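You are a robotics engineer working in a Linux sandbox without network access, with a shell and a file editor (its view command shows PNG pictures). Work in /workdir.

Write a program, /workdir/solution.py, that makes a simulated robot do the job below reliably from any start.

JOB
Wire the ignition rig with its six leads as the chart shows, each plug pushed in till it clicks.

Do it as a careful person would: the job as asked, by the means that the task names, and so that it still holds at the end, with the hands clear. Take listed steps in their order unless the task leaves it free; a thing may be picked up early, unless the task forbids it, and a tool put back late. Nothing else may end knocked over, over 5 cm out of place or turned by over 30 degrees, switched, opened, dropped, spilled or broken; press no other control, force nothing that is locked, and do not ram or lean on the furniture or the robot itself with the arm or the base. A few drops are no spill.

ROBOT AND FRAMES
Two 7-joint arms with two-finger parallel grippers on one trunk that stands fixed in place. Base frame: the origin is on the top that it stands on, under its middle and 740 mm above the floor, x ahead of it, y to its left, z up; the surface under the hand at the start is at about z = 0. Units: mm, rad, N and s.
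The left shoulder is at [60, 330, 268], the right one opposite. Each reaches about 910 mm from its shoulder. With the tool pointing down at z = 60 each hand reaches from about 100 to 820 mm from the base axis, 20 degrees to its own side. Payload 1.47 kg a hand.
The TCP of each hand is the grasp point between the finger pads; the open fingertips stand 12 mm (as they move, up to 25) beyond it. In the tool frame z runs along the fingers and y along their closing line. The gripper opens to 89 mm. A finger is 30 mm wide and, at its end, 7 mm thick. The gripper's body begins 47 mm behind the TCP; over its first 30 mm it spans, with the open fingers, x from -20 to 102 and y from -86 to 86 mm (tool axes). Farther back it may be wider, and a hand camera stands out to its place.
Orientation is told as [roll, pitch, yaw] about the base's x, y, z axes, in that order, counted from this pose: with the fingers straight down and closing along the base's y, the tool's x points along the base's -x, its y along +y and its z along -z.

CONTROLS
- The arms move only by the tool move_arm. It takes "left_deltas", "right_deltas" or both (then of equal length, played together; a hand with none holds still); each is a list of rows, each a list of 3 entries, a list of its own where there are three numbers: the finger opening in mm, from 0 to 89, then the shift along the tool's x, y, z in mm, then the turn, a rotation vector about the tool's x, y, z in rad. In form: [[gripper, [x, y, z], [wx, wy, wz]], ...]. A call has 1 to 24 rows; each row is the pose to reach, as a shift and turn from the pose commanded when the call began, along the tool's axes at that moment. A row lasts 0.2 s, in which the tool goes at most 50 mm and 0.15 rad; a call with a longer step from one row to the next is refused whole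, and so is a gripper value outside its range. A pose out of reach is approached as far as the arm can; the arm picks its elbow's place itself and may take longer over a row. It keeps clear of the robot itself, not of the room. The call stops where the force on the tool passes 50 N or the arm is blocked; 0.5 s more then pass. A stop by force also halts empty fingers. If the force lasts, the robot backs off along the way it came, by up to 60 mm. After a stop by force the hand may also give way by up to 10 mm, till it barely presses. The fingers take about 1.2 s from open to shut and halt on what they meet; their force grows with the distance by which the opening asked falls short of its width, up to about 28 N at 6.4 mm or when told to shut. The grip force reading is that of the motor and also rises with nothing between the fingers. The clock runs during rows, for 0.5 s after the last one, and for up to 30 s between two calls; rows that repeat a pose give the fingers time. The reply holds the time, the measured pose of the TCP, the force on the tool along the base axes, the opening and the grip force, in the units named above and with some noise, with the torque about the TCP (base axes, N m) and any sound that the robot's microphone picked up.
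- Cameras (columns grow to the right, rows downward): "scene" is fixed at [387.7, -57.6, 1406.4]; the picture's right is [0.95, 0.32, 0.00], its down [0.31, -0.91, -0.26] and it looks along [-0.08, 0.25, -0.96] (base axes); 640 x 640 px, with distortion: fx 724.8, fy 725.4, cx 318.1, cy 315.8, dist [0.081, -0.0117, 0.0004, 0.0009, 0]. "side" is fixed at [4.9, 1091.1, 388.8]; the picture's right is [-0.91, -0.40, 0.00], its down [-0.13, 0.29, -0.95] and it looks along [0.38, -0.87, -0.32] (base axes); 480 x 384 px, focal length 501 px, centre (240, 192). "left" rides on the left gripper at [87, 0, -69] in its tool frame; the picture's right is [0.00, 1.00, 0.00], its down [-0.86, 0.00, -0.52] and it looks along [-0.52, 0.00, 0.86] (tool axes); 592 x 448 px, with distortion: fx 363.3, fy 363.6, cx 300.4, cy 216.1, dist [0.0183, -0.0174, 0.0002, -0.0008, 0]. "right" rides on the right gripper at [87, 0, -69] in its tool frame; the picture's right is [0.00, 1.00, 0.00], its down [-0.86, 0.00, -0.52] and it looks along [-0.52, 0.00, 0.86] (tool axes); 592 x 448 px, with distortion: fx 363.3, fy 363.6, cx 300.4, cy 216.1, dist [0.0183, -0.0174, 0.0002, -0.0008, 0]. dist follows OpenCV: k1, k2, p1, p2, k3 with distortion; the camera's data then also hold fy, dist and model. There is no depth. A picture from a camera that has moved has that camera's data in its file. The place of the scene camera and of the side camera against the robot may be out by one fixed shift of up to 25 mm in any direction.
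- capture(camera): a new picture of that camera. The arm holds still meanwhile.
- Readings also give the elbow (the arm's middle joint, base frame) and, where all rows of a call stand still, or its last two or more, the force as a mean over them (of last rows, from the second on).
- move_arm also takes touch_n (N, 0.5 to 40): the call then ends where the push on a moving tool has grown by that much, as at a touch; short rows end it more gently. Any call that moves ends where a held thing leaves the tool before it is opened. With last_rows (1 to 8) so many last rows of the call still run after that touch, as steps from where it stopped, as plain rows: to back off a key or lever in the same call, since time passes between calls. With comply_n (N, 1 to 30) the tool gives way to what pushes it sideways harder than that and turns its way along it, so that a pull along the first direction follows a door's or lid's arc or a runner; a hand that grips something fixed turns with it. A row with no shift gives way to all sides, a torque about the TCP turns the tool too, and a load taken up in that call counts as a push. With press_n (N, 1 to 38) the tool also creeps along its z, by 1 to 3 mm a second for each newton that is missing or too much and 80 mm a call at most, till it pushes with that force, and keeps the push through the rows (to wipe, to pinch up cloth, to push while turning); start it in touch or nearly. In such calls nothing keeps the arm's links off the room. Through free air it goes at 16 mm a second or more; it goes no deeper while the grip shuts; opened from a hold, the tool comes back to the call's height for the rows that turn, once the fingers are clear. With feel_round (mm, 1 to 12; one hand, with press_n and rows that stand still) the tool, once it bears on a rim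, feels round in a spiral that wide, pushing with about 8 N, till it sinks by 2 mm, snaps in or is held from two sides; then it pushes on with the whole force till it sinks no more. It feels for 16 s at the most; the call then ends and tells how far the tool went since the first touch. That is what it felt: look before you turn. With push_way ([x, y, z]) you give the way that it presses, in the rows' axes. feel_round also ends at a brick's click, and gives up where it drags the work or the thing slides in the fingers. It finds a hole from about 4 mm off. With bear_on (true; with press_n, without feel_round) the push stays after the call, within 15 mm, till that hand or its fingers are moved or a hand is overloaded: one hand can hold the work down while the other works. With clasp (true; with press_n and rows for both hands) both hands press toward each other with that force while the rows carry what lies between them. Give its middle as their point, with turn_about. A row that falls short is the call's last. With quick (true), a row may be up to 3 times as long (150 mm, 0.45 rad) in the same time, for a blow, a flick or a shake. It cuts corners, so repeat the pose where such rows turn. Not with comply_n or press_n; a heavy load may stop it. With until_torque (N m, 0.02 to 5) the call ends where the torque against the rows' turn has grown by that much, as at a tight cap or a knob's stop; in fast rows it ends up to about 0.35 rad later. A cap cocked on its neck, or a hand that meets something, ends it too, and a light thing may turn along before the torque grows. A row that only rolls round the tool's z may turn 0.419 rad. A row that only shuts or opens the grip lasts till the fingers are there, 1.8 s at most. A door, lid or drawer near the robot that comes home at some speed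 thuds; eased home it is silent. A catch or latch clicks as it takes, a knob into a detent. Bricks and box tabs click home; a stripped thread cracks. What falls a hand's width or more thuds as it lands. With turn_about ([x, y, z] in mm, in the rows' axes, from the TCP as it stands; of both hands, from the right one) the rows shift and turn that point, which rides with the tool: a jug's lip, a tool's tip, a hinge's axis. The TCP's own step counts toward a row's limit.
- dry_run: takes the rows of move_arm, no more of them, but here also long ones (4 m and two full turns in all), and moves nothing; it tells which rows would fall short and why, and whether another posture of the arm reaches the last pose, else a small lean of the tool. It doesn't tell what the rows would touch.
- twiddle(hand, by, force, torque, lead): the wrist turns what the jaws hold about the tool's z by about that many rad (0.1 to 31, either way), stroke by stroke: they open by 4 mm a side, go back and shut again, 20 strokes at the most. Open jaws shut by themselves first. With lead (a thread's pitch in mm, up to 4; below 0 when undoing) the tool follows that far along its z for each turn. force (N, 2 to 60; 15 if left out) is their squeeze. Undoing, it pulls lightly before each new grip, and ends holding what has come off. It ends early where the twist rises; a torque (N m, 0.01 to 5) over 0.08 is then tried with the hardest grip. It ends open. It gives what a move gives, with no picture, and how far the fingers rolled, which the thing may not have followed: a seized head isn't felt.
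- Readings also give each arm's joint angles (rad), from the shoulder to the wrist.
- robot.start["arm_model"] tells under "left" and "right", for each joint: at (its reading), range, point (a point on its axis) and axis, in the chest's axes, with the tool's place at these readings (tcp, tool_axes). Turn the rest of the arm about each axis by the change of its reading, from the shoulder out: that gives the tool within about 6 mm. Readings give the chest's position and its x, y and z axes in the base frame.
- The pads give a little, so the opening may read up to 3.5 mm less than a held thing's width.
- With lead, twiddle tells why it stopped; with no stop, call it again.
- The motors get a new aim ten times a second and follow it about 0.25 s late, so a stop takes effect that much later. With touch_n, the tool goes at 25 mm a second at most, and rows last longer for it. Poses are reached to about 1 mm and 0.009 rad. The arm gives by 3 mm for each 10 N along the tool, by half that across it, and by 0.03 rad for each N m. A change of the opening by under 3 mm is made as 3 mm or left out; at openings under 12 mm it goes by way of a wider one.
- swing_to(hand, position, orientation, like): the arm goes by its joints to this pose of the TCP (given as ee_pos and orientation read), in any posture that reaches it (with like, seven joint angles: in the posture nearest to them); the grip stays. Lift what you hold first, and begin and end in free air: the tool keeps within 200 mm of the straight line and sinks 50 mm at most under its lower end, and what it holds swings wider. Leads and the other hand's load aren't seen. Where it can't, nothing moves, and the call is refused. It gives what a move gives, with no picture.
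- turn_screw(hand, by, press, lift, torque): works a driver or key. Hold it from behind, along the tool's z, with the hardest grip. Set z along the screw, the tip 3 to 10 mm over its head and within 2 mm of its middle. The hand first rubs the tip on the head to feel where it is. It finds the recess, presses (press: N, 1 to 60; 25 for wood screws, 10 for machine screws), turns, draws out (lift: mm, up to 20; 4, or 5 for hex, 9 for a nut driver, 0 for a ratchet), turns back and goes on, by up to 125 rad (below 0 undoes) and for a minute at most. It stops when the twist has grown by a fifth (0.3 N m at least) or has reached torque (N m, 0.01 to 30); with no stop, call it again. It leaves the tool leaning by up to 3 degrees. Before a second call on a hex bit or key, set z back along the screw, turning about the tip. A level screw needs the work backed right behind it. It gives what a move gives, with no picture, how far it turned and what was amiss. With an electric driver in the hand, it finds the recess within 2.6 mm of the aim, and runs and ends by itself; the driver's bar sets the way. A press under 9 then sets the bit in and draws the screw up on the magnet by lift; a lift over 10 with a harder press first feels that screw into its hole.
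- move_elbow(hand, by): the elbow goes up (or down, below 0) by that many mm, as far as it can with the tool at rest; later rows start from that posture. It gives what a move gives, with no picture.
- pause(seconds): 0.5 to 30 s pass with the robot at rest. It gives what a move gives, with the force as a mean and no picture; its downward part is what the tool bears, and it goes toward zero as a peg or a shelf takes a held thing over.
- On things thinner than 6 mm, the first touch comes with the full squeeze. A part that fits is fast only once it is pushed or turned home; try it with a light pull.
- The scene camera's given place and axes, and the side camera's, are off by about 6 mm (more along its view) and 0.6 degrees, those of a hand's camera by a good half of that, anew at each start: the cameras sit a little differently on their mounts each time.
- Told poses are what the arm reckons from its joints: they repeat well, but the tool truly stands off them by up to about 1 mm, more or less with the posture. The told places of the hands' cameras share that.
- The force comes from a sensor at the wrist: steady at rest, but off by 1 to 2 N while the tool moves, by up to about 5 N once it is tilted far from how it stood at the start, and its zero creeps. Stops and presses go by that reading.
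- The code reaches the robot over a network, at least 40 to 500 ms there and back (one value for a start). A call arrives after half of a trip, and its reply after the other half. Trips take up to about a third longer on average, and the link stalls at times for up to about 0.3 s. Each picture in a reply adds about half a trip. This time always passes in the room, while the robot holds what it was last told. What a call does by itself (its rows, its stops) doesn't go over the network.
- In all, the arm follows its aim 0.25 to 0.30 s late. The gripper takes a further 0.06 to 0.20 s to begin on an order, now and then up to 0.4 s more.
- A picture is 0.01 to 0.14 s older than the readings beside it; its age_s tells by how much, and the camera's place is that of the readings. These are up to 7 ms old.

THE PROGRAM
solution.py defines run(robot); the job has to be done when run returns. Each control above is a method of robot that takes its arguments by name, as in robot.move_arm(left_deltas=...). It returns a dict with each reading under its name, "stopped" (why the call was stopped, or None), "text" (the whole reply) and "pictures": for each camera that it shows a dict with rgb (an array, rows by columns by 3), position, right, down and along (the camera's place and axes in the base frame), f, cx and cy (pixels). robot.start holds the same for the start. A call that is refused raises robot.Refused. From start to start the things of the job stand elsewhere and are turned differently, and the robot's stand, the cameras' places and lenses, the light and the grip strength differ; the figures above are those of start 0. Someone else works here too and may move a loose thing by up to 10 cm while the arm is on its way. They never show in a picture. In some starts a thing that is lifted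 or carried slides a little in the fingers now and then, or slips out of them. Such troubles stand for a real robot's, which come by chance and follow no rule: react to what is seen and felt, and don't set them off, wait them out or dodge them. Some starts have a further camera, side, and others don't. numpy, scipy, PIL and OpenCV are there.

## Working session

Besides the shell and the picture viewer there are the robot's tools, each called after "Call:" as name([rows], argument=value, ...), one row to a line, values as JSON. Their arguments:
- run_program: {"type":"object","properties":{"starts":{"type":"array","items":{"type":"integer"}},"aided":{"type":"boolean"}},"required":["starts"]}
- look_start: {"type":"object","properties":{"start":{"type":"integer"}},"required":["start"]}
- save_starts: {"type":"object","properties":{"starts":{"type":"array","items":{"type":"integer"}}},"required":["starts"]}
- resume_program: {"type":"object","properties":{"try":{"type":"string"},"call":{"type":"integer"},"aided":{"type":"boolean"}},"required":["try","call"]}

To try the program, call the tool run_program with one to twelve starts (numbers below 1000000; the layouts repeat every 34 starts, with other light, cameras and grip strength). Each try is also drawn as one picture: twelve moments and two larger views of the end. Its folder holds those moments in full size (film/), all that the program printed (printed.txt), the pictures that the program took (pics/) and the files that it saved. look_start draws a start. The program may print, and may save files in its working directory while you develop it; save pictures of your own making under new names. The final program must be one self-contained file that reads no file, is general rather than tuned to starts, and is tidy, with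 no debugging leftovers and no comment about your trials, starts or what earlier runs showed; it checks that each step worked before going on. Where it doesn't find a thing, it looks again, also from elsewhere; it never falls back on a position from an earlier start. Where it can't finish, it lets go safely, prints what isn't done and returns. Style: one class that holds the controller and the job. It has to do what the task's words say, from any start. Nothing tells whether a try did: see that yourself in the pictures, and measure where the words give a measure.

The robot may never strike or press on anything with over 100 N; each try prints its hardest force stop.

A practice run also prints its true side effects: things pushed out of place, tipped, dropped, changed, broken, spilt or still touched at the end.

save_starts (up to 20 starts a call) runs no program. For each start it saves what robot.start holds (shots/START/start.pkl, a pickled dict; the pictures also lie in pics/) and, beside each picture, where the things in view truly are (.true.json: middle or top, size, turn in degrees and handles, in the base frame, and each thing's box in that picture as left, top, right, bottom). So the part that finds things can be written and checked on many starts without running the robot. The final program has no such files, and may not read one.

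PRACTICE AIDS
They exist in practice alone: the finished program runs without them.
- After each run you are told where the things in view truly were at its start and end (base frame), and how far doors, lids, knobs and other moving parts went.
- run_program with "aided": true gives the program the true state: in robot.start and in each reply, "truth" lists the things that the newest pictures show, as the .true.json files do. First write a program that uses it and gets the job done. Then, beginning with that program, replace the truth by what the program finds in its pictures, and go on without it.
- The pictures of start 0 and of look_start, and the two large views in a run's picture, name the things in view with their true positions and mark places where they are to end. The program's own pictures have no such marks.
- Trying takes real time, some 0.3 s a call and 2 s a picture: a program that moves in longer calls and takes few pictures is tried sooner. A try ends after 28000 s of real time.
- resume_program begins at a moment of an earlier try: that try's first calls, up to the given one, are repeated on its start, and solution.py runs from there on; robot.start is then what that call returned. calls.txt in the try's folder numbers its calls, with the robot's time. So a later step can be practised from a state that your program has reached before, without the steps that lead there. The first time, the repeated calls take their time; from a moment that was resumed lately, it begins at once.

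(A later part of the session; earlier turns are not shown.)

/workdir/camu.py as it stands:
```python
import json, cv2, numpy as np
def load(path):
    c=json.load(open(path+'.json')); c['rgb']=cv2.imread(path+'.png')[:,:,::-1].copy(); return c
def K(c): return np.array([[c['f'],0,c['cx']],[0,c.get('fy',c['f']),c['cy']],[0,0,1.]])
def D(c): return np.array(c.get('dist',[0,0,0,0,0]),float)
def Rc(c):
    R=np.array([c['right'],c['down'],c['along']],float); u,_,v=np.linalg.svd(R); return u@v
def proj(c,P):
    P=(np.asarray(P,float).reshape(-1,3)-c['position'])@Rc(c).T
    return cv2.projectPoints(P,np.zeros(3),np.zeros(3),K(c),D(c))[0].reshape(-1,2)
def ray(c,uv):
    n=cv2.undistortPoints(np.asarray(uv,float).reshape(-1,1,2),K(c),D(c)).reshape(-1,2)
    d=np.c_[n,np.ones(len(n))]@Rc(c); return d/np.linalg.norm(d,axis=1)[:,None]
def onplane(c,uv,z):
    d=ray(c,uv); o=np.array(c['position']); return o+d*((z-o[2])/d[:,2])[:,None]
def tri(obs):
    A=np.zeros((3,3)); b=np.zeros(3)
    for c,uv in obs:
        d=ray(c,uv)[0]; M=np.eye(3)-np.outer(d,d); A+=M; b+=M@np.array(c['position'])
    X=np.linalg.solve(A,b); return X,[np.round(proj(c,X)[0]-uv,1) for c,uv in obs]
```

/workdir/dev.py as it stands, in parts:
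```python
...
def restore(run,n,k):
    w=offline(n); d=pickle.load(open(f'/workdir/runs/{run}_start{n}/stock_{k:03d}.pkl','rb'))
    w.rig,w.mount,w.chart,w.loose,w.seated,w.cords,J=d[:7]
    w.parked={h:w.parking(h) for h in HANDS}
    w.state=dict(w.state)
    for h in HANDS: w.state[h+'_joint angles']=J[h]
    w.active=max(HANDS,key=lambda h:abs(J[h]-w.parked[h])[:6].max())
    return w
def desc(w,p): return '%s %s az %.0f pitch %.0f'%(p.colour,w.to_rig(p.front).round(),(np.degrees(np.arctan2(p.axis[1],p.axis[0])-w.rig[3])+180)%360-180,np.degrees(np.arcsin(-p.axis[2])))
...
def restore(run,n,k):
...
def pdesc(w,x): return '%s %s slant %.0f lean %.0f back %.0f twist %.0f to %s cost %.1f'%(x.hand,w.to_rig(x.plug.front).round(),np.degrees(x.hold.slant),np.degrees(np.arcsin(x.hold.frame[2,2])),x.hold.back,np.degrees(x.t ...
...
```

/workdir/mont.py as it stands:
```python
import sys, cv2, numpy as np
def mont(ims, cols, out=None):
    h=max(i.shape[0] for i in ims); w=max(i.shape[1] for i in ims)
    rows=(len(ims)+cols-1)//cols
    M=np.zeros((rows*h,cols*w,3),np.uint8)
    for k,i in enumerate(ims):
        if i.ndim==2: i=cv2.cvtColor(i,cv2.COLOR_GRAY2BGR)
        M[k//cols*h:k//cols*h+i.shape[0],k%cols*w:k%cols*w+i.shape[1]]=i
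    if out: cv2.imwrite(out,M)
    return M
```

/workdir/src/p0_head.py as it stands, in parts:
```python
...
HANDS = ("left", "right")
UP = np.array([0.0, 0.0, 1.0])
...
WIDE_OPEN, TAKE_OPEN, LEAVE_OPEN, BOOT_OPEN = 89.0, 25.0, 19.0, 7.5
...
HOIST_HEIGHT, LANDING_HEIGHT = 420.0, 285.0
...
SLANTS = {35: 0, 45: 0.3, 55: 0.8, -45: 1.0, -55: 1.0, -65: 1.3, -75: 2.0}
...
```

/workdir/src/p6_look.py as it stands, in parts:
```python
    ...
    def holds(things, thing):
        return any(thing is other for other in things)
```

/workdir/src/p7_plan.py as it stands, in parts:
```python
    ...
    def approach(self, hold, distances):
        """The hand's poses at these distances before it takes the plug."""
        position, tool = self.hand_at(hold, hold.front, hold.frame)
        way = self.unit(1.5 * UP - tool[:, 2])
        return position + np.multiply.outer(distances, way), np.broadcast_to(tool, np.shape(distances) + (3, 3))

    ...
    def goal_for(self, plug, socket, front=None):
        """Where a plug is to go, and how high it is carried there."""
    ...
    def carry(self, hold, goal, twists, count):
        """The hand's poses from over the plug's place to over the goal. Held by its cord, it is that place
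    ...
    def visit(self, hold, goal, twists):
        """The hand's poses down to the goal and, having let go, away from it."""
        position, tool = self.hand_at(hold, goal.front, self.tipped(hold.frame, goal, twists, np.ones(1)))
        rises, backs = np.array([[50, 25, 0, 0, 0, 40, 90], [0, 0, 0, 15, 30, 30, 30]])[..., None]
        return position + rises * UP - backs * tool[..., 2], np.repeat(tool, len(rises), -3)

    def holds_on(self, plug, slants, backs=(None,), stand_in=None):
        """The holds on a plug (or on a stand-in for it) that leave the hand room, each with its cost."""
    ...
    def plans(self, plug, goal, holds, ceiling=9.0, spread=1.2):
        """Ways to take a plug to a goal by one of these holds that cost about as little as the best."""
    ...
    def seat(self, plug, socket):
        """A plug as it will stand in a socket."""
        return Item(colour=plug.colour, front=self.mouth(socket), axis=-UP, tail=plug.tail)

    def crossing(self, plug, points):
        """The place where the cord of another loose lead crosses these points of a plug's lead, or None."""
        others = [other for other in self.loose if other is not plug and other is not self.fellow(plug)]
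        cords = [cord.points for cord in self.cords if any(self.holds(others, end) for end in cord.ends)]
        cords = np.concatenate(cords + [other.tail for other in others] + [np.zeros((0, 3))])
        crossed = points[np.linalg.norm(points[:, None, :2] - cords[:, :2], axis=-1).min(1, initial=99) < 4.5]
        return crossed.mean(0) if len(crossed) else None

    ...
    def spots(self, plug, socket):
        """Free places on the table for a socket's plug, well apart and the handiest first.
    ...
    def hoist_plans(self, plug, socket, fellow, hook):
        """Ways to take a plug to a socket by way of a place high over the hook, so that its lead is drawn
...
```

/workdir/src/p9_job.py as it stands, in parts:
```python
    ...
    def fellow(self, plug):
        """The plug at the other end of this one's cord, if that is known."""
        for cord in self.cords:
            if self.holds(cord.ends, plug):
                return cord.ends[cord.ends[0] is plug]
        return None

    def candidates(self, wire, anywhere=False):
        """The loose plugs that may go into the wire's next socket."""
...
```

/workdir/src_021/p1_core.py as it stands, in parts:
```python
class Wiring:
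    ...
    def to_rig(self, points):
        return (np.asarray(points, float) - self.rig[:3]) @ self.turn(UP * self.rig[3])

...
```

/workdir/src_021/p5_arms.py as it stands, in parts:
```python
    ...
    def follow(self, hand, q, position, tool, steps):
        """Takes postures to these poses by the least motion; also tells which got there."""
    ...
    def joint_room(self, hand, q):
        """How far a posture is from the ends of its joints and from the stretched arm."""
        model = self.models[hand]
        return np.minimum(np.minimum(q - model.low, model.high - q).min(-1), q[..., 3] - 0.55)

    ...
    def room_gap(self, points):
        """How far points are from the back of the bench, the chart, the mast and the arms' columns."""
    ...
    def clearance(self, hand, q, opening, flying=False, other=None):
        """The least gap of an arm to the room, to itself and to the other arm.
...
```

```bash
cd /workdir; cat src/p8_hand.py
```

```text
    # ------------------------------------------------- taking and plugging in

    def plug_in_hand(self, hand, hold):
        """The front and the frame of the held plug, as the hand stands now."""
        position, tool = self.pose(hand)
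        frame = tool @ hold.tool.T
        return position - frame @ hold.tcp, frame

    def goal_frame(self, plan, hold):
        """The held plug's frame at the plan's goal."""
        return self.tipped(hold.frame, plan.goal, plan.twist, 1.0)

    def get_ready(self, plans):
        """Takes a hand to the start of the best plan that the robot can follow, and returns that plan."""
        plans, trips = sorted(plans, key=lambda plan: plan.cost), 0
        while plans and trips < 6:
            hand, hold, q = plans[0].hand, plans[0].hold, plans[0].q
            alike = [plan for plan in plans if plan.hand == hand and plan.hold is hold and abs(plan.q - q).max() < 0.3]
            plans = [plan for plan in plans if not self.holds(alike, plan)]
            plan = alike[0]; self.note("plan", hand, plan.plug.colour, self.to_rig(plan.plug.front).round(), "to", plan.goal.socket or self.to_rig(plan.goal.front).round(), "slant %.0f lean %.0f twist %.0f back %.0f height %.0f cost %.1f (hold %.1f)" % (*np.degrees([hold.slant, np.arcsin(hold.frame[2, 2]), plan.twist]), hold.back, plan.goal.height, plan.cost, hold.cost), *["HOIST", self.to_rig(plan.goal.spot).round()] if plan.goal.detour else [])  #DBG
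            if not self.use(hand) or not (self.calibrated(hand) or self.calibrate([hand])):
                trips += 1
                continue
            if self.opening[hand] != hold.opening:
                self.grip(hand, hold.opening)
            arrived = self.travel(hand, q, self.approach(hold, 100))
            trips += 1 if arrived else 0.4
            for plan in alike if arrived else ():
                path = [self.approach(hold, distance) for distance in (50, 0, 40)]
                path += list(zip(*self.carry(hold, plan.goal, plan.twist, 12)))
                if self.in_reach(hand, path + list(zip(*self.visit(hold, plan.goal, plan.twist)))):
                    return plan
        return None

    def close_on(self, plan):
        """Goes down to a plug, looking at it again on the way, and shuts the fingers on it.

        Returns the hold as it came out, or None."""
        hand, plug, hold = plan.hand, plan.plug, plan.hold
        views = [self.capture(hand)]
        for distance in (45, 14):
            if self.move(hand, self.approach(hold, distance), step=15, touch_n=8):
                return None
            if not hold.on_cord:
                views.append(self.capture(hand))
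                seen = self.settled(views, self.fit_plug(views, plug.colour, plug.front, plug.axis, trust=(3, 0.15)))
                self.note("   seen", distance, (seen.front - plug.front) @ hold.frame, np.degrees(seen.axis @ hold.frame[:, 1:]), "support %.2f" % seen.support, seen.views, "pic", self.shots)  #DBG
                if seen.support < 0.45 or np.linalg.norm(seen.front - plan.plug.front) > 8:
                    return None
                plug, hold = seen, self.hold_on(seen, hold.slant, hold.frame[:, 1], hold.back)
        self.move(hand, self.approach(hold, 14))
        self.move(hand, self.approach(hold, 0), step=2.5, touch_n=5)
        self.note("   at plug", self.pose(hand)[0] - self.approach(hold, 0)[0], self.force(hand))  #DBG
        position = self.pose(hand)[0]
        if np.linalg.norm(position - self.approach(hold, 0)[0]) > 3:
            return None
        hold.tcp = (position - hold.front) @ hold.frame * [1, 1, 0]
        self.grip(hand, 0.0)
        self.note("   width", self.state[hand + "_gripper_width"], self.state[hand + "_grasp_force"])  #DBG
        square = hold.on_cord or self.state[hand + "_gripper_width"] > 2 * PLUG_RADIUS - 1
        return hold if square and self.gripping(hand, hold) else None

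    def gripping(self, hand, hold):
        low, high = (1.5, 7) if hold.on_cord else (10.5, 15.5)
        return low < self.state[hand + "_gripper_width"] < high

    def see_hold(self, hand, hold, colour):
        """A picture of the held plug, with how well it shows it and how far its pin's tip is from the reckoned place.

        If the plug has plainly slid in the fingers, the hold is set to match."""
        view, pin = self.capture(hand), PIN_LENGTH[colour]
        front, frame = self.plug_in_hand(hand, hold)
        # The width between the fingers tells whether they lie on flats or on corners of the plug.
        roll = np.pi / 8 - np.arccos(np.clip(self.state[hand + "_gripper_width"] / (2 * CORNER_RADIUS), 0.93, 1))
        axis, flat = frame[:, 0], self.turn(roll * frame[:, 0]) @ frame[:, 2]
        still = self.fit_plug([view], colour, front, axis, flat, (0.5, 0.02))
        slid = max((self.fit_plug([view], colour, front + slide * axis, axis, flat, (3, 0.2)) for slide in (0, 4, -4)),
                   key=lambda fit: fit.support - 0.02 * np.linalg.norm(fit.front - front))
        miss, slide = (fit.front - front + pin * (fit.axis - axis) for fit in (still, slid))
        T = [t for t in self.truth if "plug" in t["name"]]; c = front + frame[:, 0] * (PIN_LENGTH[colour] - BOOT_END) / 2; T = [t for t in T if np.linalg.norm(t["centre"] - c) < 15]  #DBG
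        self.note("   in hand", miss @ frame, "%.2f" % still.support, slide @ frame, np.degrees(slid.axis @ frame[:, 1:]).round(), "%.2f" % slid.support, self.state[hand + "_gripper_width"], "pic", self.shots, *[("truth", (t["centre"] - c) @ frame, t.get("tilt")) for t in T])  #DBG
        import pickle; pickle.dump((view.name, front, frame, colour, self.mount, self.rig, T), open("hand_%03d.pkl" % self.shots, "wb"))  #DBG
        view.miss, view.support = miss * (still.support > 0.5), max(still.support, slid.support)
        if slid.support > max(0.6, still.support + 0.03) and np.linalg.norm(slide) > 3.5:
            position, tool = self.pose(hand)
            frame = self.turn(np.cross(axis, slid.axis)) @ frame
            hold.tool, hold.tcp, view.miss = frame.T @ tool, (position - slid.front) @ frame, np.zeros(3)
            self.note("   SLID")  #DBG
        return view

    def sight_socket(self, views, socket):
        """A socket's mouth as the marks round it place it in these pictures."""
        marks = [mark for mark in self.rig_marks().values()
                 if np.hypot(*np.subtract(mark[0][:2], SOCKETS[socket])) < 70]
        found = [(view, self.from_rig(mark[0]), self.find_mark(view, mark, 4)) for view in views for mark in marks]
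        found = [sighting for sighting in found if sighting[2] is not None]

        def misses(shift):
            errors = [self.project(view, place + shift) - pixel for view, place, pixel in found]
            return np.concatenate(errors + [shift / 1.2])

        fit = least_squares(misses, np.zeros(3), loss="cauchy")
        self.note("   socket", fit.x, len(found))  #DBG
        return self.mouth(socket) + fit.x

    def rise(self, views, mouth, colour):
        """How high over a socket's mouth these pictures show a plug's body; nan if they can't tell."""
        views = [view for view in views if self.unit(self.placed(view)[0] - mouth)[2] < 0.85]
        if not views:
            return np.nan
        fits = [self.fit_plug(views, colour, mouth + height * UP, -UP, trust=(4, 0.02),
                              bounds=lambda front, axis: 3 * (front - mouth)[:2]) for height in (0, 3, 7, 12)]
        fit = max(fits, key=lambda fit: fit.support - 0.01 * abs(fit.front - mouth)[2])
        self.note("   rise", fit.front - mouth, "%.2f" % fit.support, fit.views, "pic", getattr(self, "shots", 0), [(t["centre"] - mouth).round(1) for t in getattr(self, "truth", []) if "plug" in t["name"] and np.linalg.norm((t["centre"] - mouth)[:2]) < 8])  #DBG
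        return fit.front[2] - mouth[2] if fit.support > 0.55 else np.nan

    def over(self, plan, hold, tips):
        """The hand's pose with the held plug upright and its pin's tip at this place, or at each of several."""
        return self.hand_at(hold, tips + PIN_LENGTH[plan.plug.colour] * UP, self.goal_frame(plan, hold))

    def room_at(self, plan, hold, tips):
        """Whether the upright plug, the hand and the arm have room with the pin's tip at each of these places."""
        hand, (positions, tool) = plan.hand, self.over(plan, hold, tips)
        tools = np.broadcast_to(tool, tips.shape + (3,))
        points, radii = solids = self.solids(plan.plug)
        cost = self.tightness(positions[..., None, :], tools[..., None, :, :], 2 * CORNER_RADIUS + 3, solids, ())
        beside = np.linalg.norm(points[:, :2] - tips[..., None, :2], axis=-1) - radii
        free = ((beside > CORNER_RADIUS + 2) | (points[:, 2] + radii < tips[..., None, 2] - 0.2)).all(-1)
        q, reached = self.follow(hand, np.tile(self.joints(hand), free.shape + (1,)), positions, tools, 6)
        reached &= (self.joint_room(hand, q) > 0.03) & (self.clearance(hand, q, LEAVE_OPEN) > 5)
        return free & np.isfinite(cost) & reached

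    def steer(self, plan, hold, *tips, touch_n):
        """Takes the upright plug's pin from one place to the next; returns why it stopped, or None."""
        return self.move(plan.hand, *(self.over(plan, hold, tip) for tip in tips), step=12, touch_n=touch_n)

    def lanes(self, plan, hold):
        """The straight ways low across the socket that leave room, as places of the pin's tip from the inner end to
        the outer. Most cords hang over the rig's middle, so the ways whose outer end is farthest from it come first."""
        mouth, lanes = self.mouth(plan.goal.socket), []
        outward = mouth - self.from_rig([-20, 0, 0])
        for angle in np.arctan2(outward[1], outward[0]) + np.radians(LANES):
            line = mouth + np.outer(np.arange(-18, 61, 6.0), self.heading(angle))
            tips = line[:, None] + np.outer([2, 4.5, 7], UP)
            free = self.room_at(plan, hold, tips)
            inner, outer = (np.logical_and.accumulate(part.any(1)).sum() for part in (free[2::-1], free[4:]))
            lanes.append((outer, tips[np.arange(len(tips)), free.argmax(1)][3 - inner:4 + outer]))
        wanted = min(max(outer for outer, _ in lanes), 6)
        return [lane for outer, lane in lanes if outer >= wanted]

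    def come_in(self, plan, hold, lane):
        """Brings the plug down at a lane's outer end and along the lane, so that it pushes aside the cords
        which hang over its socket instead of pressing them down. Returns a picture from the way."""
        mouth, top = self.mouth(plan.goal.socket), (plan.goal.height - PIN_LENGTH[plan.plug.colour] - MOUTH_Z) * UP
        inner, outer = (np.r_[tip[:2], mouth[2]] for tip in (lane[0], lane[-1]))
        self.note("   lane", (self.to_rig(inner) - self.to_rig(mouth))[:2].round(), (self.to_rig(outer) - self.to_rig(mouth))[:2].round())  #DBG
        stop = self.steer(plan, hold, outer + top, outer + 45 * UP, touch_n=6)
        view = self.see_hold(plan.hand, hold, plan.plug.colour)
        if stop or self.steer(plan, hold, outer + 8 * UP, mouth + 8 * UP, touch_n=5):
            self.note("   LANE BLOCKED")  #DBG
            self.level(plan, hold, mouth + top)
            self.steer(plan, hold, mouth + top, touch_n=6)
        else:
            self.steer(plan, hold, inner + 8 * UP, touch_n=4)
        return view

    def level(self, plan, hold, tip):
        """Lifts the plug straight up till its pin's tip is as high as this place."""
        self.shift(plan.hand, UP * (self.over(plan, hold, tip)[0] - self.aim[plan.hand][0]), step=10, touch_n=6)

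    def rake(self, plan, hold, lane):
        """Draws the pin along a lane, to take aside a cord that lies on the socket,
        and presses that down at the lane's outer end, so that it stays there."""
        dips = lane[-1] - np.outer([7, 14, 21, 28], UP)
        dips = dips[np.logical_and.accumulate(self.room_at(plan, hold, dips))]
        self.note("   RAKE", [(self.to_rig(tip) - self.to_rig(self.mouth(plan.goal.socket))).round() for tip in (lane[0], lane[-1])], len(dips))  #DBG
        self.steer(plan, hold, lane[0] + 18 * UP, lane[0], touch_n=5)
        self.steer(plan, hold, *lane, *dips, touch_n=4)
        self.level(plan, hold, self.mouth(plan.goal.socket) + 8 * UP)

    def press(self, hand, point, lowest, rest, limit, supple=False):
        """Pushes a point of the hand, given in the tool's frame, down in steps till a click, the height lowest
        or the force limit; returns the force at each step. Since a cocked pin jams, the hand yields sideways
        and, if it is to be supple, turns a little with the torque about that point."""
        pushes, turned, stop = [], np.zeros(3), None
        while True:
            (force, torque), (position, tool) = self.load(hand) - rest, self.pose(hand)
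            torque = (torque + np.cross(force, tool @ point) / 1000) * [1, 1, 0]
            pushes.append(force[2])
            self.note("   press", "%.1f" % ((position + tool @ point)[2] - lowest), force, (torque[:2] * 1000).round(), np.degrees(turned[:2]).round(1))  #DBG
            deep = (position + tool @ point)[2] < lowest
            if "snap" in self.heard or force[2] > limit or deep or stop or len(pushes) > 25:
                return np.array(pushes)
            spin = np.clip(turned + np.clip(0.35 * supple * torque, -0.03, 0.03), -0.07, 0.07) - turned
            cocked = force[2] > 12 and np.linalg.norm(spin) > 0.02
            step = np.r_[np.clip(0.1 * force[:2], -0.6, 0.6), -0.5 if cocked else -1.5]
            position, tool = self.aim[hand]
            pose = position + step + (tool - self.turn(spin) @ tool) @ point, self.turn(spin) @ tool
            stop, turned = self.play(hand, [pose] * (4 if supple else 1)), turned + spin

    def clicked_home(self, pushes):
        """Whether the plug clicked and gave way. With a cord under its face it may click, but stays hard."""
        return "snap" in self.heard and pushes[-1] < max(pushes[-2:][0] - 3, 12)

    def end_push(self, hand, pushes, rest):
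        """Takes the force off the plug. One that has clicked is first pushed the last bit of its way."""
        for _ in range(3 if self.clicked_home(pushes) else 0):
            if (self.force(hand) - rest[0])[2] < 12:
                self.shift(hand, -1.5 * UP)
                self.note("   on", self.pose(hand)[0][2], self.force(hand) - rest[0])  #DBG
        self.move(hand, self.pose(hand))

    def may_stay(self, socket, rise, last):
        """Whether a plug that stayed hard has clicked and is low enough. At the last try
        any click will do, but the plug is then marked as doubtful, for the inspection."""
        if "snap" in self.heard and last and not rise < HOME_WITHIN:
            self.doubtful.add(socket)
        return "snap" in self.heard and (last or rise < HOME_WITHIN)

    @staticmethod
    def pin_tip(plan, hold):
        """The tip of the held plug's pin in the tool's frame."""
        return ([PIN_LENGTH[plan.plug.colour], 0, 0] - hold.tcp) @ hold.tool

    def feel_hole(self, plan, hold, mouth):
        """Sets the pin down at one place after another till it sinks; returns the load at rest, or None."""
        hand, pin, frame = plan.hand, PIN_LENGTH[plan.plug.colour], self.goal_frame(plan, hold)

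        def depth():
            return pin + mouth[2] - self.plug_in_hand(hand, hold)[0][2]

        for offset in PROBES:
            place = mouth + frame[:, 1:] @ offset
            self.move(hand, self.over(plan, hold, place + 3.5 * UP))
            rest = self.load(hand)
            self.move(hand, self.over(plan, hold, place + (1 - pin) * UP), step=1, touch_n=7)
            self.note("   probe", offset, "depth %.1f" % depth(), (self.force(hand) - rest[0]) @ frame)  #DBG
            if 1.2 < depth() < 3.7:
                self.press(hand, self.pin_tip(plan, hold), mouth[2] - 3.7, rest, 11.5)
            if not self.gripping(hand, hold):
                break
            if depth() > 3.3 or "snap" in self.heard:
                return rest
            self.shift(hand, UP * (3.5 + depth()))
        return None

    def push_shoulder(self, plan, hold, front, rest):
        """Lets go of a plug that stands in its socket and pushes it till its front is at this place, with the
        fingers' corners on its shoulder, where they can't slide. Returns the force at each step."""
        hand, tool = plan.hand, self.goal_frame(plan, hold) @ hold.tool
        corner = np.array([np.sign(hold.slant) * FINGER_HALF, 0, FINGER_END])
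        home = front + BODY_LENGTH * UP - tool @ corner
        self.grip(hand, LEAVE_OPEN)
        self.move(hand, (home + 12 * UP, tool), step=6, touch_n=6)
        self.grip(hand, BOOT_OPEN)
        self.move(hand, (home, tool), step=1, touch_n=10)
        self.note("   shoulder at %.1f" % (self.pose(hand)[0] - home)[2], self.state[hand + "_gripper_width"], self.force(hand) - rest[0])  #DBG
        pushes = self.press(hand, corner, front[2] + BODY_LENGTH - 3, rest, 26)
        self.end_push(hand, pushes, rest)
        self.grip(hand, LEAVE_OPEN)
        return pushes

    def push_home(self, plan, hold, mouth, miss, rest, last):
        """Pushes the plug into the hole that its pin has found; tells whether it is home.
        If not, the hand holds it as before. Only a long pin gives torque enough to steer by."""
        hand, colour, pin = plan.hand, plan.plug.colour, PIN_LENGTH[plan.plug.colour]
        pushes = self.press(hand, self.pin_tip(plan, hold), (mouth - miss)[2] - pin - 1, rest, 20, supple=pin > 10)
        self.end_push(hand, pushes, rest)
        if self.clicked_home(pushes):
            return True
        rise = self.rise([self.capture(hand)], mouth, colour)
        if "snap" in self.heard:
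            return self.may_stay(plan.goal.socket, rise, last)
        offset, frame = self.plug_in_hand(hand, hold)[0] + miss - mouth, self.goal_frame(plan, hold)
        slid = rise > max(offset[2] + 2.5, CORD_UNDER)
        if not (HOME_WITHIN < rise < min(7.5, pin - 3.5) and (slid or last)):
            return False
        front = mouth - miss * [1, 1, 0] + frame[:, 2] * (offset @ frame[:, 2])
        if self.clicked_home(self.push_shoulder(plan, hold, front, rest)):
            return True
        rise = self.rise([self.capture(hand)], mouth, colour)
        if self.may_stay(plan.goal.socket, rise, last):
            return True
        self.move(hand, self.hand_at(hold, front + np.fmax(rise, 1) * UP, frame), step=4, touch_n=5)
        self.grip(hand, 0.0)
        return False

    def plug_in(self, plan, hold):
        """Takes the held plug down into its socket; tells whether it clicked home.

        A cord between the plug and the socket keeps it from going home. So a plug that won't
        is drawn out again, rakes the socket clear and is tried once more."""
        hand, colour, socket = plan.hand, plan.plug.colour, plan.goal.socket
        views, lost = [self.see_hold(hand, hold, colour)], 0
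        views.append(self.come_in(plan, hold, self.lanes(plan, hold)[0]))
        for turn in range(PUSHES):
            if turn:
                self.draw_out(hand, PIN_LENGTH[colour] + 15)
                lanes = self.lanes(plan, hold)
                self.rake(plan, hold, lanes[(turn - 1) * 2 % len(lanes)])
            place = self.mouth(socket) + 8 * UP
            self.steer(plan, hold, place, touch_n=6)
            astray = np.linalg.norm(self.pose(hand)[0] - self.over(plan, hold, place)[0]) > 6
            if astray or not self.gripping(hand, hold):
                break
            views.append(self.see_hold(hand, hold, colour))
            if turn and views[-1].support < 0.27:
                break
            mouth, miss, self.heard = self.sight_socket(views, socket), views[-1].miss, self.heard.replace("snap", "")
            rest = self.feel_hole(plan, hold, mouth - miss)
            if rest is not None and self.push_home(plan, hold, mouth, miss, rest, last=turn == PUSHES - 1):
                return True
            self.note("   AGAIN", "snap" in self.heard)  #DBG
            lost += rest is None
            if lost > 1 or not self.gripping(hand, hold):
                break
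        return False

    def draw_out(self, hand, height):
        """Lifts the held plug straight up. If it comes out of a socket, its pop is no cause for alarm."""
        heard = self.heard
        self.shift(hand, height * UP, step=5)
        self.heard = heard

    def lay_down(self, plan, hold):
        """Lowers the held plug to its new place on the table; tells whether it got there."""
        position, tool = self.hand_at(hold, plan.goal.front, self.goal_frame(plan, hold))
        if not self.move(plan.hand, (position + 12 * UP, tool), step=10, touch_n=6):
            self.move(plan.hand, (position, tool), step=3, touch_n=4)
        return self.pose(plan.hand)[0][2] < position[2] + 15

    def way_up(self, hand):
        """The poses that lift the hand clear. It turns its fingers down as far as it can: cords slide off them."""
        position, tool = self.aim[hand]
        tipping = self.unit(np.cross(tool[:, 2], -UP)) * np.arccos(np.clip(-tool[2, 2], -1, 1))
        heights = np.maximum(position[2] + np.array([20, 40, 60]), [115, 145, CLEAR_HEIGHT])
        for share in (0.9, 0.5, 0.0):
            tools = [tool] + 2 * [self.turn(share * tipping) @ tool]
            ends = [self.aim[hand]] + [(np.r_[position[:2], z], axes) for z, axes in zip(heights, tools)]
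            poses = [pose for start, end in zip(ends, ends[1:]) for pose in self.line(start, end, 10, 0.07)]
            positions, tools = map(np.array, zip(*poses))
            _, room, gap = self.rehearse(hand, self.joints(hand)[None], positions[None], tools[None], LEAVE_OPEN)
            if room[0] > 0.03 and gap[0] > 2:
                break
        return poses

    def withdraw(self, hand):
        """Opens the fingers and takes the hand back along them and then up.

        Where a cord has caught on the hand, it sinks, moves or turns aside and tries again."""
        if self.opening[hand] != LEAVE_OPEN:
            self.grip(hand, LEAVE_OPEN)
        self.shift(hand, -30 * self.aim[hand][1][:, 2], step=10, touch_n=6)
        stop, (position, tool) = self.play(hand, self.way_up(hand), touch_n=4), self.aim[hand]
        place, side = np.r_[position[:2], max(position[2] - 60, 115)], self.unit(tool[:, 1] * [1, 1, 0])
        for along, across, spin in ESCAPES:
            if stop in (None, "fell short"):
                return
            self.note("   CAUGHT", along, across, spin, self.aim[hand][0])  #DBG
            aside = place + along * np.cross(side, UP) + across * side
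            self.move(hand, (place, tool), (aside, self.turn(spin * UP) @ tool), step=10, touch_n=5)
            stop = self.play(hand, self.way_up(hand), touch_n=5)
        if stop:
            self.play(hand, self.way_up(hand))

    def carry_out(self, plan):
        """Takes a plug to its goal, or else puts it back; returns the place to look at next."""
        hand, socket = plan.hand, plan.goal.socket
        hold = self.close_on(plan)
        if hold is None:
            self.failures.append(self.approach(plan.hold, 0))
            self.grip(hand, plan.hold.opening)
            self.move(hand, self.approach(plan.hold, 45), step=10, touch_n=6)
            self.withdraw(hand)
            return plan.plug.front
        self.seated.pop(socket, None)
        self.doubtful.discard(socket)
        self.draw_out(hand, 20)
        way = [self.aim[hand], self.approach(hold, 40), *zip(*self.carry(hold, plan.goal, plan.twist, 12))]
        if plan.goal.detour:
            self.move(hand, *way, step=15, touch_n=7)
        done = not self.move(hand, *way[-1 if plan.goal.detour else 1:], step=15) and self.gripping(hand, hold)
        done = done and (self.plug_in(plan, hold) if socket else self.lay_down(plan, hold))
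        self.note("RESULT", socket, bool(done), self.state[hand + "_gripper_width"])  #DBG
        if not done and self.gripping(hand, hold) and not self.opening[hand]:
            position, tool = self.aim[hand]
            self.failures.append((position, tool))
            here = np.argmin([np.linalg.norm(position - place) + 100 * np.linalg.norm(tool - axes)
                              for place, axes in way])
            self.shift(hand, UP * max(way[here][0][2] - position[2], 0), step=10)
            if not self.move(hand, *way[here::-1], step=15):
                self.move(hand, self.approach(hold, 2), step=5, touch_n=4)
        place, fellow = self.pose(hand)[0], self.fellow(plan.plug)
        self.withdraw(hand)
        moved = (plan.plug, fellow) if plan.goal.detour else (plan.plug,)
        self.loose = [plug for plug in self.loose if not self.holds(moved, plug)]
        if done and socket:
            self.seated[socket] = self.seat(plan.plug, socket)
        finished = done and socket and self.circuit[socket] in self.seated
        other = fellow.front if fellow and not finished else plan.plug.front
        return (place + (plan.goal.spot if plan.goal.detour else other)) / 2
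```

```bash
cd /workdir; cat > t_hoist2.py <<'E'
from dev import *
import os
for run,n,k,sock in [('021',84,75,'C'),('019',73,78,'C')]:
    w=restore(run,n,k); w.note=lambda *a:None
    wire=('orange',)+tuple(sorted((sock,w.circuit[sock]),reverse=True))
    plugs=w.candidates(wire)
    print('==',n,k,sock, w.rig)
    for p in plugs:
        f=w.fellow(p)
        cord=next(c.points for c in w.cords if w.holds(c.ends,p))
        hook=w.crossing(p,cord)
        print(desc(w,p),'| fellow',desc(w,f),'hook',None if hook is None else w.to_rig(hook).round())
        if hook is None: continue
        hp=w.hoist_plans(p,sock,f,hook)
        pl=w.plans(p,w.goal_for(p,sock),w.holds_on(p,SLANTS))
        print('   hoists',len(hp),min([x.cost for x in hp],default=None),'plain',len(pl),min([x.cost for x in pl],default=None))
        if not hp and pl:
            seated=w.seated; w.seated={sock:w.seat(p,sock),**seated}
            sp=w.spots(f,w.circuit[sock]); w.seated=seated
            print('   spots',[(w.to_rig(s.front).round(),round(s.cost,1), round(w.room_gap(np.linspace(hook*[1,1,0],s.front*[1,1,0],8)[2:]+150*UP).min())) for s in sp[:8]])
E
python t_hoist2.py; cat src/p5_arms.py | head -150
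```

```text
== 84 75 C [ 409.54 -154.54   -0.25    0.79]
orange [  31. -258.    7.] az 117 pitch 0 | fellow orange [  -7. -276.    7.] az 117 pitch 0 hook [  87. -392.    6.]
   hoists 0 None plain 4 2.312981074071774
   spots [(array([ -44., -307.,    7.]), np.float64(0.9), 256), (array([-237., -153.,    7.]), np.float64(1.5), 249), (array([-210., -211.,    7.]), np.float64(1.8), 267), (array([-237.,  -95.,    7.]), np.float64(2.1), 199), (array([-186., -157.,    7.]), np.float64(2.2), 253), (array([-187.,  -98.,    7.]), np.float64(2.5), 230), (array([-185.,  -37.,    7.]), np.float64(3.4), 188)]
orange [  -7. -276.    7.] az 117 pitch 0 | fellow orange [  31. -258.    7.] az 117 pitch 0 hook [  87. -392.    6.]
   hoists 0 None plain 5 2.402590339101696
   spots [(array([  42., -311.,    7.]), np.float64(1.1), 222), (array([ -72., -304.,    7.]), np.float64(1.2), 260), (array([-237., -153.,    7.]), np.float64(1.7), 249), (array([-210., -211.,    7.]), np.float64(1.9), 267), (array([-237.,  -95.,    7.]), np.float64(2.2), 199), (array([-186., -157.,    7.]), np.float64(2.3), 253), (array([-187.,  -98.,    7.]), np.float64(2.6), 230), (array([-185.,  -37.,    7.]), np.float64(3.4), 188)]
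orange [ 175. -310.    7.] az 52 pitch 0 | fellow orange [ 142. -285.    7.] az 53 pitch 0 hook [  88. -398.    6.]
   hoists 0 None plain 0 None
orange [ 142. -285.    7.] az 53 pitch 0 | fellow orange [ 175. -310.    7.] az 52 pitch 0 hook [  88. -398.    6.]
   hoists 6 2.93456681577554 plain 17 0.9881927176008831
== 73 78 C [409.77 155.79  -0.66  -0.78]
orange [  85. -263.    7.] az 81 pitch 0 | fellow orange [ 127. -270.    7.] az 82 pitch 0 hook [  74. -390.    3.]
   hoists 0 None plain 3 3.910585540239434
   spots [(array([ -48., -312.,    7.]), np.float64(2.3), 81), (array([-210.,  111.,    7.]), np.float64(3.3), 149), (array([-167., -232.,    7.]), np.float64(3.6), 71), (array([-212.,   55.,    7.]), np.float64(3.8), 139)]
orange [ 127. -270.    7.] az 82 pitch 0 | fellow orange [  85. -263.    7.] az 81 pitch 0 hook [  74. -390.    3.]
   hoists 0 None plain 0 None
orange [  -1. -307.    7.] az 111 pitch 0 | fellow orange [  44. -295.    7.] az 105 pitch 0 hook [  78. -406.    8.]
   hoists 0 None plain 0 None
orange [  44. -295.    7.] az 105 pitch 0 | fellow orange [  -1. -307.    7.] az 111 pitch 0 hook [  78. -406.    8.]
   hoists 0 None plain 0 None
    # ------------------------------------------------- the arms and the room

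    def arm_model(self, hand):
        model, chest = self.robot.start["arm_model"][hand], np.array(self.robot.start["chest position"])
        low, high = np.array(model["range"], float).T
        return Item(at=np.array(model["at"]), low=low, high=high, points=np.array(model["point"]) + chest,
                    axes=self.unit(model["axis"]), tcp=np.array(model["tcp"]) + chest,
                    tool=Rotation.from_matrix(np.array(model["tool_axes"]).T).as_matrix())

    def joints(self, hand):
        return np.array(self.state[hand + "_joint angles"], float)

    def pose(self, hand):
        """The measured place and axes (as columns) of a hand's TCP."""
        turned = Rotation.from_euler("xyz", self.state[hand + "_orientation"]).as_matrix()
        return np.array(self.state[hand + "_ee_pos"], float), turned @ TOOL_AT_REST

    def chain(self, hand, q):
        """The tool's pose and the joints' axes for one posture or an array of them."""
        model = self.models[hand]
        turn, shift = np.broadcast_to(np.eye(3), q.shape[:-1] + (3, 3)), 0.0
        points, axes = [], []
        for i in range(7):
            points.append(turn @ model.points[i] + shift)
            axes.append(turn @ model.axes[i])
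            angle, cross = (q[..., i] - model.at[i])[..., None, None], np.cross(np.eye(3), model.axes[i])
            turn = turn @ (np.eye(3) + np.sin(angle) * cross + (1 - np.cos(angle)) * (cross @ cross))
            shift = points[-1] - turn @ model.points[i]
        return Item(tcp=turn @ model.tcp + shift, tool=turn @ model.tool,
                    points=np.stack(points, -2), axes=np.stack(axes, -2))

    def follow(self, hand, q, position, tool, steps):
        """Takes postures to these poses by the least motion; also tells which got there."""
        model = self.models[hand]
        for _ in range(steps):
            arm = self.chain(hand, q)
            miss = np.concatenate([(position - arm.tcp) / 300, np.cross(arm.tool, tool, axis=-2).sum(-1) / 2], -1)
            slopes = np.concatenate([np.cross(arm.axes, arm.tcp[..., None, :] - arm.points) / 300, arm.axes], -1)
            step = slopes @ np.linalg.solve(slopes.swapaxes(-1, -2) @ slopes + 1e-3 * np.eye(6), miss[..., None])
            step = step[..., 0] / np.maximum(abs(step).max(-2) / 0.5, 1)
            q = np.clip(q + step, model.low, model.high)
        return q, (np.linalg.norm(miss, axis=-1) < 0.02) & ((arm.tool * tool).sum((-1, -2)) > 2)

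    def joint_room(self, hand, q):
        """How far a posture is from the ends of its joints and from the stretched arm."""
        model = self.models[hand]
        return np.minimum(np.minimum(q - model.low, model.high - q).min(-1), q[..., 3] - 0.55)

    def balls(self, hand, q, opening):
        """The arm (nine balls from the shoulder on) and then the hand, as centres and radii."""
        arm = self.chain(hand, q)
        shoulder, elbow, wrist = (arm.points[..., i, :] for i in (1, 3, 5))
        links = [shoulder + share * (elbow - shoulder) for share in (0, 0.35, 0.68, 1)]
        links += [wrist - back * self.models[hand].axes[0, 2] * arm.axes[..., 4, :] for back in (290, 195, 100, 0)]
        links.append(arm.tcp - 235 * arm.tool[..., 2])
        own = HAND_BALLS[:, :3] + HAND_BALLS[:, 4:] * [0, opening / 2, 0]
        centres = np.concatenate([np.stack(links, -2), arm.tcp[..., None, :] + own @ arm.tool.swapaxes(-1, -2)], -2)
        return centres, np.r_[85, 80, 75, 90, 70, 65, 65, 62, 55, HAND_BALLS[:, 3]]

    def room_gap(self, points):
        """How far points are from the back of the bench, the chart, the mast and the arms' columns."""
        chart, wider = (np.array([135, 0, 0, np.pi / 6]), 140) if self.chart is None else (self.chart, 3)
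        foot, frame = self.chart_frame(chart)
        sheet = (points - foot) @ frame.T
        beyond = np.stack([abs(sheet[..., 0]) - CHART_SIZE[0] / 2 - wider, sheet[..., 2] - 3, points[..., 2] - 275], -1)
        gaps = [BACK_X - self.to_rig(points)[..., 0], self.box_gap(beyond, -np.inf, 0)]
        gaps += [self.rod_gap(points, *rod) for rod in MAST]
        gaps += [self.rod_gap(points, arm.points[0] * [1, 1, 0], arm.points[0], 58) for arm in self.models.values()]
        return np.min(gaps, 0)

    def cord_top(self):
        return min(max([110 if self.seated else 85] + [cord.points[:, 2].max() for cord in self.cords]), 150)

    def clearance(self, hand, q, opening, flying=False, other=None):
        """The least gap of an arm to the room, to itself and to the other arm.

        A flying hand also has to stay over the table, the rig and the cords; else the links alone."""
        centres, radii = self.balls(hand, q, opening)
        gaps = self.room_gap(centres[..., 2:, :]) - radii[2:]
        gaps[..., 0] = np.maximum(gaps[..., 0], 30)
        low = slice(2, None if flying else 9)
        top = self.cord_top() if flying else 80
        corner = np.array([*BOARD, top]) + (40 * flying, 40 * flying, 0)
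        below = np.minimum(self.box_gap(self.to_rig(centres[..., low, :]), -corner, corner),
                           centres[..., low, 2] - 50 * flying) - radii[low]
        own = np.linalg.norm(centres[..., 7:, None, :] - centres[..., None, :3, :], axis=-1)
        own -= radii[7:, None] + radii[:3]
        fellow = HANDS[hand == "left"]
        places, sizes = self.balls(fellow, self.joints(fellow) if other is None else other, WIDE_OPEN)
        apart = (centres ** 2).sum(-1)[..., None] + (places ** 2).sum(-1) - 2 * centres @ places.T
        apart = np.sqrt(np.maximum(apart, 0)) - radii[:, None] - sizes
        return np.min([gaps.min(-1), below.min(-1), own.min((-1, -2)) + 10, apart.min((-1, -2)) - 35], 0)

    def postures(self, hand, positions, tools):
        """Postures that reach these poses with the elbow up, and the index of the pose for each."""
        offset = positions - 200 * tools[..., 2] - self.models[hand].points[0]
        seeds = np.array([(-0.8 * swivel, -0.1, swivel, 2.0, roll, bend, spin)
                          for swivel, roll, bend in ((0, 0, 1.3), (-0.6, -0.9, 1.2), (0.6, 0.9, 1.2),
                                                     (0.6, -0.9, 1.2), (-0.6, 0.9, 1.2))
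                          for spin in (-2.0, 0.0, 2.0)])
        q = np.tile(seeds, (len(positions), 1, 1))
        q[..., 0] += self.models[hand].axes[0, 2] * np.arctan2(offset[:, 1], offset[:, 0])[:, None]
        index = np.repeat(np.arange(len(positions)), len(seeds))
        q, reached = self.follow(hand, q.reshape(-1, 7), positions[index], tools[index], 18)
        good = reached & (self.joint_room(hand, q) > 0.08) & (abs(q[:, 2]) < 1.6)
        q, index = q[good], index[good]
        kept = np.unique(np.c_[index, np.round(q[:, 2::2] / 0.7)], axis=0, return_index=True)[1]
        return q[kept], index[kept]

    def rehearse(self, hand, q, positions, tools, opening, flying=False, other=None):
        """Plays paths (an array of them, pose after pose) on the model.

        Returns each one's last posture, its least joint room and its least clearance."""
        room, postures = np.full(q.shape[:-1], np.inf), []
        for i in range(positions.shape[-2]):
            last, (q, reached) = q, self.follow(hand, q, positions[..., i, :], tools[..., i, :, :], 3)
            smooth = reached & (abs(q - last).max(-1) < 0.7)
            room = np.minimum(room, np.where(smooth, self.joint_room(hand, q), -1))
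            postures.append(q)
        gap, alive = np.full(room.shape, -1.0), room > 0
        gap[alive] = self.clearance(hand, np.stack(postures, -2)[alive], opening, flying, other).min(-1)
        return q, room, gap

    # -------------------------------------------------------------- moving

    def line(self, start, end, step=30.0, angle=0.11):
        """The poses of a straight move, without its start."""
        spin = Rotation.from_matrix(end[1] @ start[1].T).as_rotvec()
        count = int(np.ceil(max(np.linalg.norm(end[0] - start[0]) / step, np.linalg.norm(spin) / angle, 1)))
        return [(start[0] + (end[0] - start[0]) * t, self.turn(spin * t) @ start[1])
                for t in np.arange(1, count + 1) / count]

    def take_in(self, reply):
        self.state = reply
        self.heard += reply.get("heard", "")
        if reply.get("heard"): self.note("   heard", reply["heard"])  #DBG

    def force(self, hand):
        return np.array(self.state[hand + "_wrist_force"], float)

    def load(self, hand):
        """The force on a hand and the torque about its TCP, in N m."""
        return np.array([self.force(hand), self.state[hand + "_wrist_torque"]], float)

    def rows(self, hand, poses):
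        """Poses as rows of a call; the turns run on smoothly past a half turn."""
        position, tool = self.aim[hand]
        rows, last = [], np.zeros(3)
        for place, axes in poses:
            spin = Rotation.from_matrix(tool.T @ axes).as_rotvec()
```

```bash
cd /workdir; cat > t_hoist3.py <<'E'
from dev import *
import os
for run,n,k,sock in [('021',84,75,'C'),('019',73,78,'C')]:
    w=restore(run,n,k); w.note=lambda *a:None
    wire=('orange',)+tuple(sorted((sock,w.circuit[sock]),reverse=True))
    plugs=w.candidates(wire)
    print('==',n,k,sock, w.rig)
    for p in plugs[:2]:
        f=w.fellow(p)
        cord=next(c.points for c in w.cords if w.holds(c.ends,p))
        hook=w.crossing(p,cord)
        pl=w.plans(p,w.goal_for(p,sock),w.holds_on(p,SLANTS))
        seated=w.seated; w.seated={sock:w.seat(p,sock),**seated}
        sp=w.spots(f,w.circuit[sock]); w.seated=seated
        for x in sorted(pl,key=lambda x:x.cost)[:2]:
            print(pdesc(w,x),'hook base',hook.round(),'plug base',p.front.round())
            goal=w.goal_for(p,sock); first,second=hook*[1,1,0],sp[0].front*[1,1,0]
            goal.detour=[first+HOIST_HEIGHT*UP,second+HOIST_HEIGHT*UP,second+LANDING_HEIGHT*UP]
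            q=x.q[None]
            down=w.approach(x.hold,np.tile([60,30,0,40],(1,1)))
            parts=zip(down,w.carry(x.hold,goal,np.array([x.twist]),16),w.visit(x.hold,goal,np.array([x.twist])))
            P,T=[np.concatenate(part,1) for part in parts]
            for i in range(P.shape[1]):
                last=q; q,r=w.follow(x.hand,q,P[:,i],T[:,i],3)
                print('   ',i,P[0,i].round(),r[0],'dq %.2f'%abs(q-last).max(),'room %.2f'%w.joint_room(x.hand,q)[0],'gap %.0f'%w.clearance(x.hand,q,TAKE_OPEN,False,w.parked[HANDS[x.hand=='left']])[0],q[0].round(2)) if 3<i<21 else None
            break
E
python t_hoist3.py
```

```text
== 84 75 C [ 409.54 -154.54   -0.25    0.79]
right [  31. -258.    7.] slant -65 lean 0 back 30 twist 80 to C cost 2.3 hook base [ 748. -370.    6.] plug base [ 614. -315.    7.]
    4 [ 639. -323.  134.] True dq 0.11 room 0.42 gap 69 [-0.39  0.99  0.73  0.97 -0.39  1.74  0.51]
    5 [ 671. -334.  214.] True dq 0.63 room -0.21 gap 69 [-0.14  1.14  0.65  0.34 -0.49  2.05  0.33]
    6 [ 703. -345.  293.] False dq 0.50 room 0.29 gap 69 [-0.31  0.8   0.59  0.84 -0.34  1.83  0.33]
    7 [ 734. -357.  373.] False dq 0.50 room -0.21 gap 69 [-0.13  0.96  0.5   0.34 -0.4   2.06  0.2 ]
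    8 [ 764. -369.  452.] False dq 0.50 room 0.29 gap 69 [-0.28  0.65  0.47  0.84 -0.26  1.81  0.2 ]
    9 [ 723. -376.  454.] False dq 0.50 room -0.21 gap 69 [-0.16  0.83  0.44  0.34 -0.34  1.99 -0.01]
    10 [ 681. -384.  455.] False dq 0.37 room 0.16 gap 69 [-0.32  0.57  0.49  0.71 -0.24  1.75 -0.18]
    11 [ 639. -392.  456.] True dq 0.38 room 0.54 gap 69 [-0.56  0.32  0.57  1.09 -0.09  1.54 -0.34]
    12 [ 598. -401.  456.] True dq 0.35 room 0.89 gap 69 [-0.8   0.05  0.61  1.44  0.17  1.37 -0.59]
    13 [ 594. -403.  422.] True dq 0.23 room 1.12 gap 69 [-0.85 -0.06  0.58  1.67  0.35  1.2  -0.82]
    14 [ 591. -405.  388.] True dq 0.24 room 1.29 gap 69 [-0.86 -0.11  0.54  1.84  0.54  1.08 -1.06]
    15 [ 589. -407.  354.] True dq 0.25 room 1.19 gap 69 [-0.86 -0.12  0.5   1.97  0.71  1.01 -1.3 ]
    16 [ 587. -410.  319.] True dq 0.25 room 1.11 gap 69 [-0.85 -0.08  0.46  2.05  0.86  0.99 -1.55]
    17 [ 551. -357.  274.] True dq 0.26 room 0.87 gap 69 [-0.81 -0.19  0.47  2.29  1.11  0.97 -1.81]
    18 [ 516. -303.  229.] True dq 0.25 room 0.68 gap 69 [-0.75 -0.24  0.47  2.48  1.33  0.99 -2.06]
    19 [ 481. -250.  183.] True dq 0.25 room 0.53 gap 69 [-0.68 -0.21  0.49  2.63  1.53  1.01 -2.31]
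    20 [ 447. -197.  137.] True dq 0.28 room 0.44 gap 69 [-0.63 -0.09  0.54  2.72  1.72  1.04 -2.59]
right [  -7. -276.    7.] slant -65 lean 0 back 30 twist 80 to C cost 2.4 hook base [ 748. -370.    6.] plug base [ 599. -355.    7.]
    4 [ 625. -363.  134.] True dq 0.11 room 0.54 gap 69 [ 0.01  0.83 -0.19  1.09  0.21  1.67  0.14]
    5 [ 661. -364.  214.] True dq 0.43 room 0.11 gap 69 [-0.02  0.94 -0.17  0.66  0.18  1.89  0.11]
    6 [ 696. -365.  293.] False dq 0.50 room -0.39 gap 69 [-0.06  1.1  -0.15  0.16  0.16  2.12  0.07]
    7 [ 730. -367.  373.] False dq 0.50 room 0.11 gap 69 [-0.01  0.77 -0.16  0.66  0.12  1.89 -0.03]
    8 [ 764. -369.  452.] False dq 0.50 room -0.39 gap 69 [-0.06  0.98 -0.14  0.16  0.14  2.11 -0.06]
    9 [ 739. -362.  454.] False dq 0.50 room 0.11 gap 69 [-0.    0.65 -0.15  0.66  0.11  1.84 -0.17]
    10 [ 713. -355.  455.] False dq 0.50 room -0.39 gap 69 [-0.05  0.87 -0.11  0.16  0.15  1.98 -0.26]
    11 [ 687. -349.  456.] True dq 0.07 room -0.42 gap 69 [-0.06  0.85 -0.08  0.13  0.17  1.93 -0.33]
    12 [ 662. -344.  456.] False dq 0.32 room -0.60 gap 69 [-0.12  1.17 -0.02 -0.05  0.24  2.24 -0.33]
    13 [ 658. -345.  422.] False dq 0.21 room -0.60 gap 69 [-0.14  1.38  0.03 -0.05  0.29  2.41 -0.33]
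    14 [ 656. -347.  388.] False dq 0.06 room -0.60 gap 69 [-0.16  1.42  0.09 -0.05  0.34  2.47 -0.37]
    15 [ 653. -349.  354.] False dq 0.11 room -0.60 gap 68 [-0.17  1.53  0.15 -0.05  0.4   2.5  -0.42]
    16 [ 651. -352.  319.] False dq 0.08 room -0.60 gap 62 [-0.19  1.61  0.22 -0.05  0.47  2.51 -0.48]
    17 [ 599. -313.  274.] False dq 0.18 room -0.60 gap 20 [-0.14  1.78  0.36 -0.05  0.61  2.69 -0.35]
    18 [ 548. -274.  229.] False dq 0.12 room -0.60 gap 1 [-0.07  1.83  0.47 -0.05  0.73  2.75 -0.33]
    19 [ 497. -236.  183.] False dq 0.19 room -0.60 gap -48 [ 0.05  2.02  0.61 -0.05  0.88  2.83 -0.26]
    20 [ 447. -197.  137.] False dq 0.14 room -0.60 gap -101 [ 0.19  2.06  0.69 -0.05  0.96  2.86 -0.4 ]
== 73 78 C [409.77 155.79  -0.66  -0.78]
left [  85. -263.    7.] slant -65 lean 0 back 30 twist 180 to C cost 3.9 hook base [ 187. -172.    3.] plug base [284. -91.   7.]
    4 [ 262. -107.  134.] True dq 0.15 room 1.14 gap 36 [ 1.88  0.32 -0.62  2.02 -0.27  1.03 -1.08]
    5 [ 243. -129.  214.] True dq 0.26 room 1.18 gap -31 [ 1.88  0.28 -0.62  1.8  -0.14  1.29 -1.01]
    6 [ 224. -150.  293.] True dq 0.26 room 0.99 gap -28 [ 1.86  0.29 -0.64  1.54 -0.02  1.52 -0.89]
    7 [ 204. -170.  373.] True dq 0.30 room 0.69 gap -36 [ 1.82  0.34 -0.66  1.24  0.11  1.73 -0.73]
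    8 [ 184. -188.  452.] True dq 0.46 room 0.22 gap -45 [ 1.68  0.49 -0.67  0.77  0.3   1.99 -0.54]
    9 [ 179. -150.  454.] True dq 0.49 room 0.71 gap -19 [ 1.98  0.14 -0.76  1.26  0.12  1.72 -0.28]
    10 [ 173. -111.  455.] True dq 0.37 room 0.89 gap 26 [ 2.16 -0.19 -0.73  1.57 -0.14  1.56  0.09]
    11 [166. -72. 456.] True dq 0.35 room 0.91 gap 69 [ 2.15 -0.44 -0.57  1.8  -0.34  1.49  0.44]
    12 [157. -33. 456.] True dq 0.29 room 1.00 gap 69 [ 2.06 -0.61 -0.4   1.97 -0.46  1.48  0.73]
    13 [155. -30. 422.] True dq 0.26 room 1.02 gap 69 [ 1.97 -0.65 -0.3   2.14 -0.55  1.38  0.99]
    14 [152. -29. 388.] True dq 0.28 room 0.89 gap 69 [ 1.89 -0.64 -0.2   2.27 -0.64  1.32  1.27]
    15 [148. -28. 354.] True dq 0.28 room 0.81 gap 49 [ 1.83 -0.58 -0.1   2.34 -0.71  1.31  1.55]
    16 [144. -29. 319.] True dq 0.28 room 0.80 gap 7 [ 1.78 -0.45 -0.    2.36 -0.76  1.35  1.83]
    17 [199.   3. 274.] True dq 0.20 room 0.67 gap 26 [ 1.69 -0.42 -0.02  2.48 -0.87  1.35  2.03]
    18 [254.  34. 229.] True dq 0.20 room 0.61 gap 54 [ 1.59 -0.31 -0.06  2.55 -0.97  1.33  2.23]
    19 [311.  64. 183.] True dq 0.20 room 0.62 gap 69 [ 1.49 -0.11 -0.13  2.53 -1.06  1.32  2.42]
    20 [369.  93. 137.] True dq 0.27 room 0.48 gap 69 [ 1.4   0.16 -0.21  2.43 -1.11  1.3   2.57]
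```

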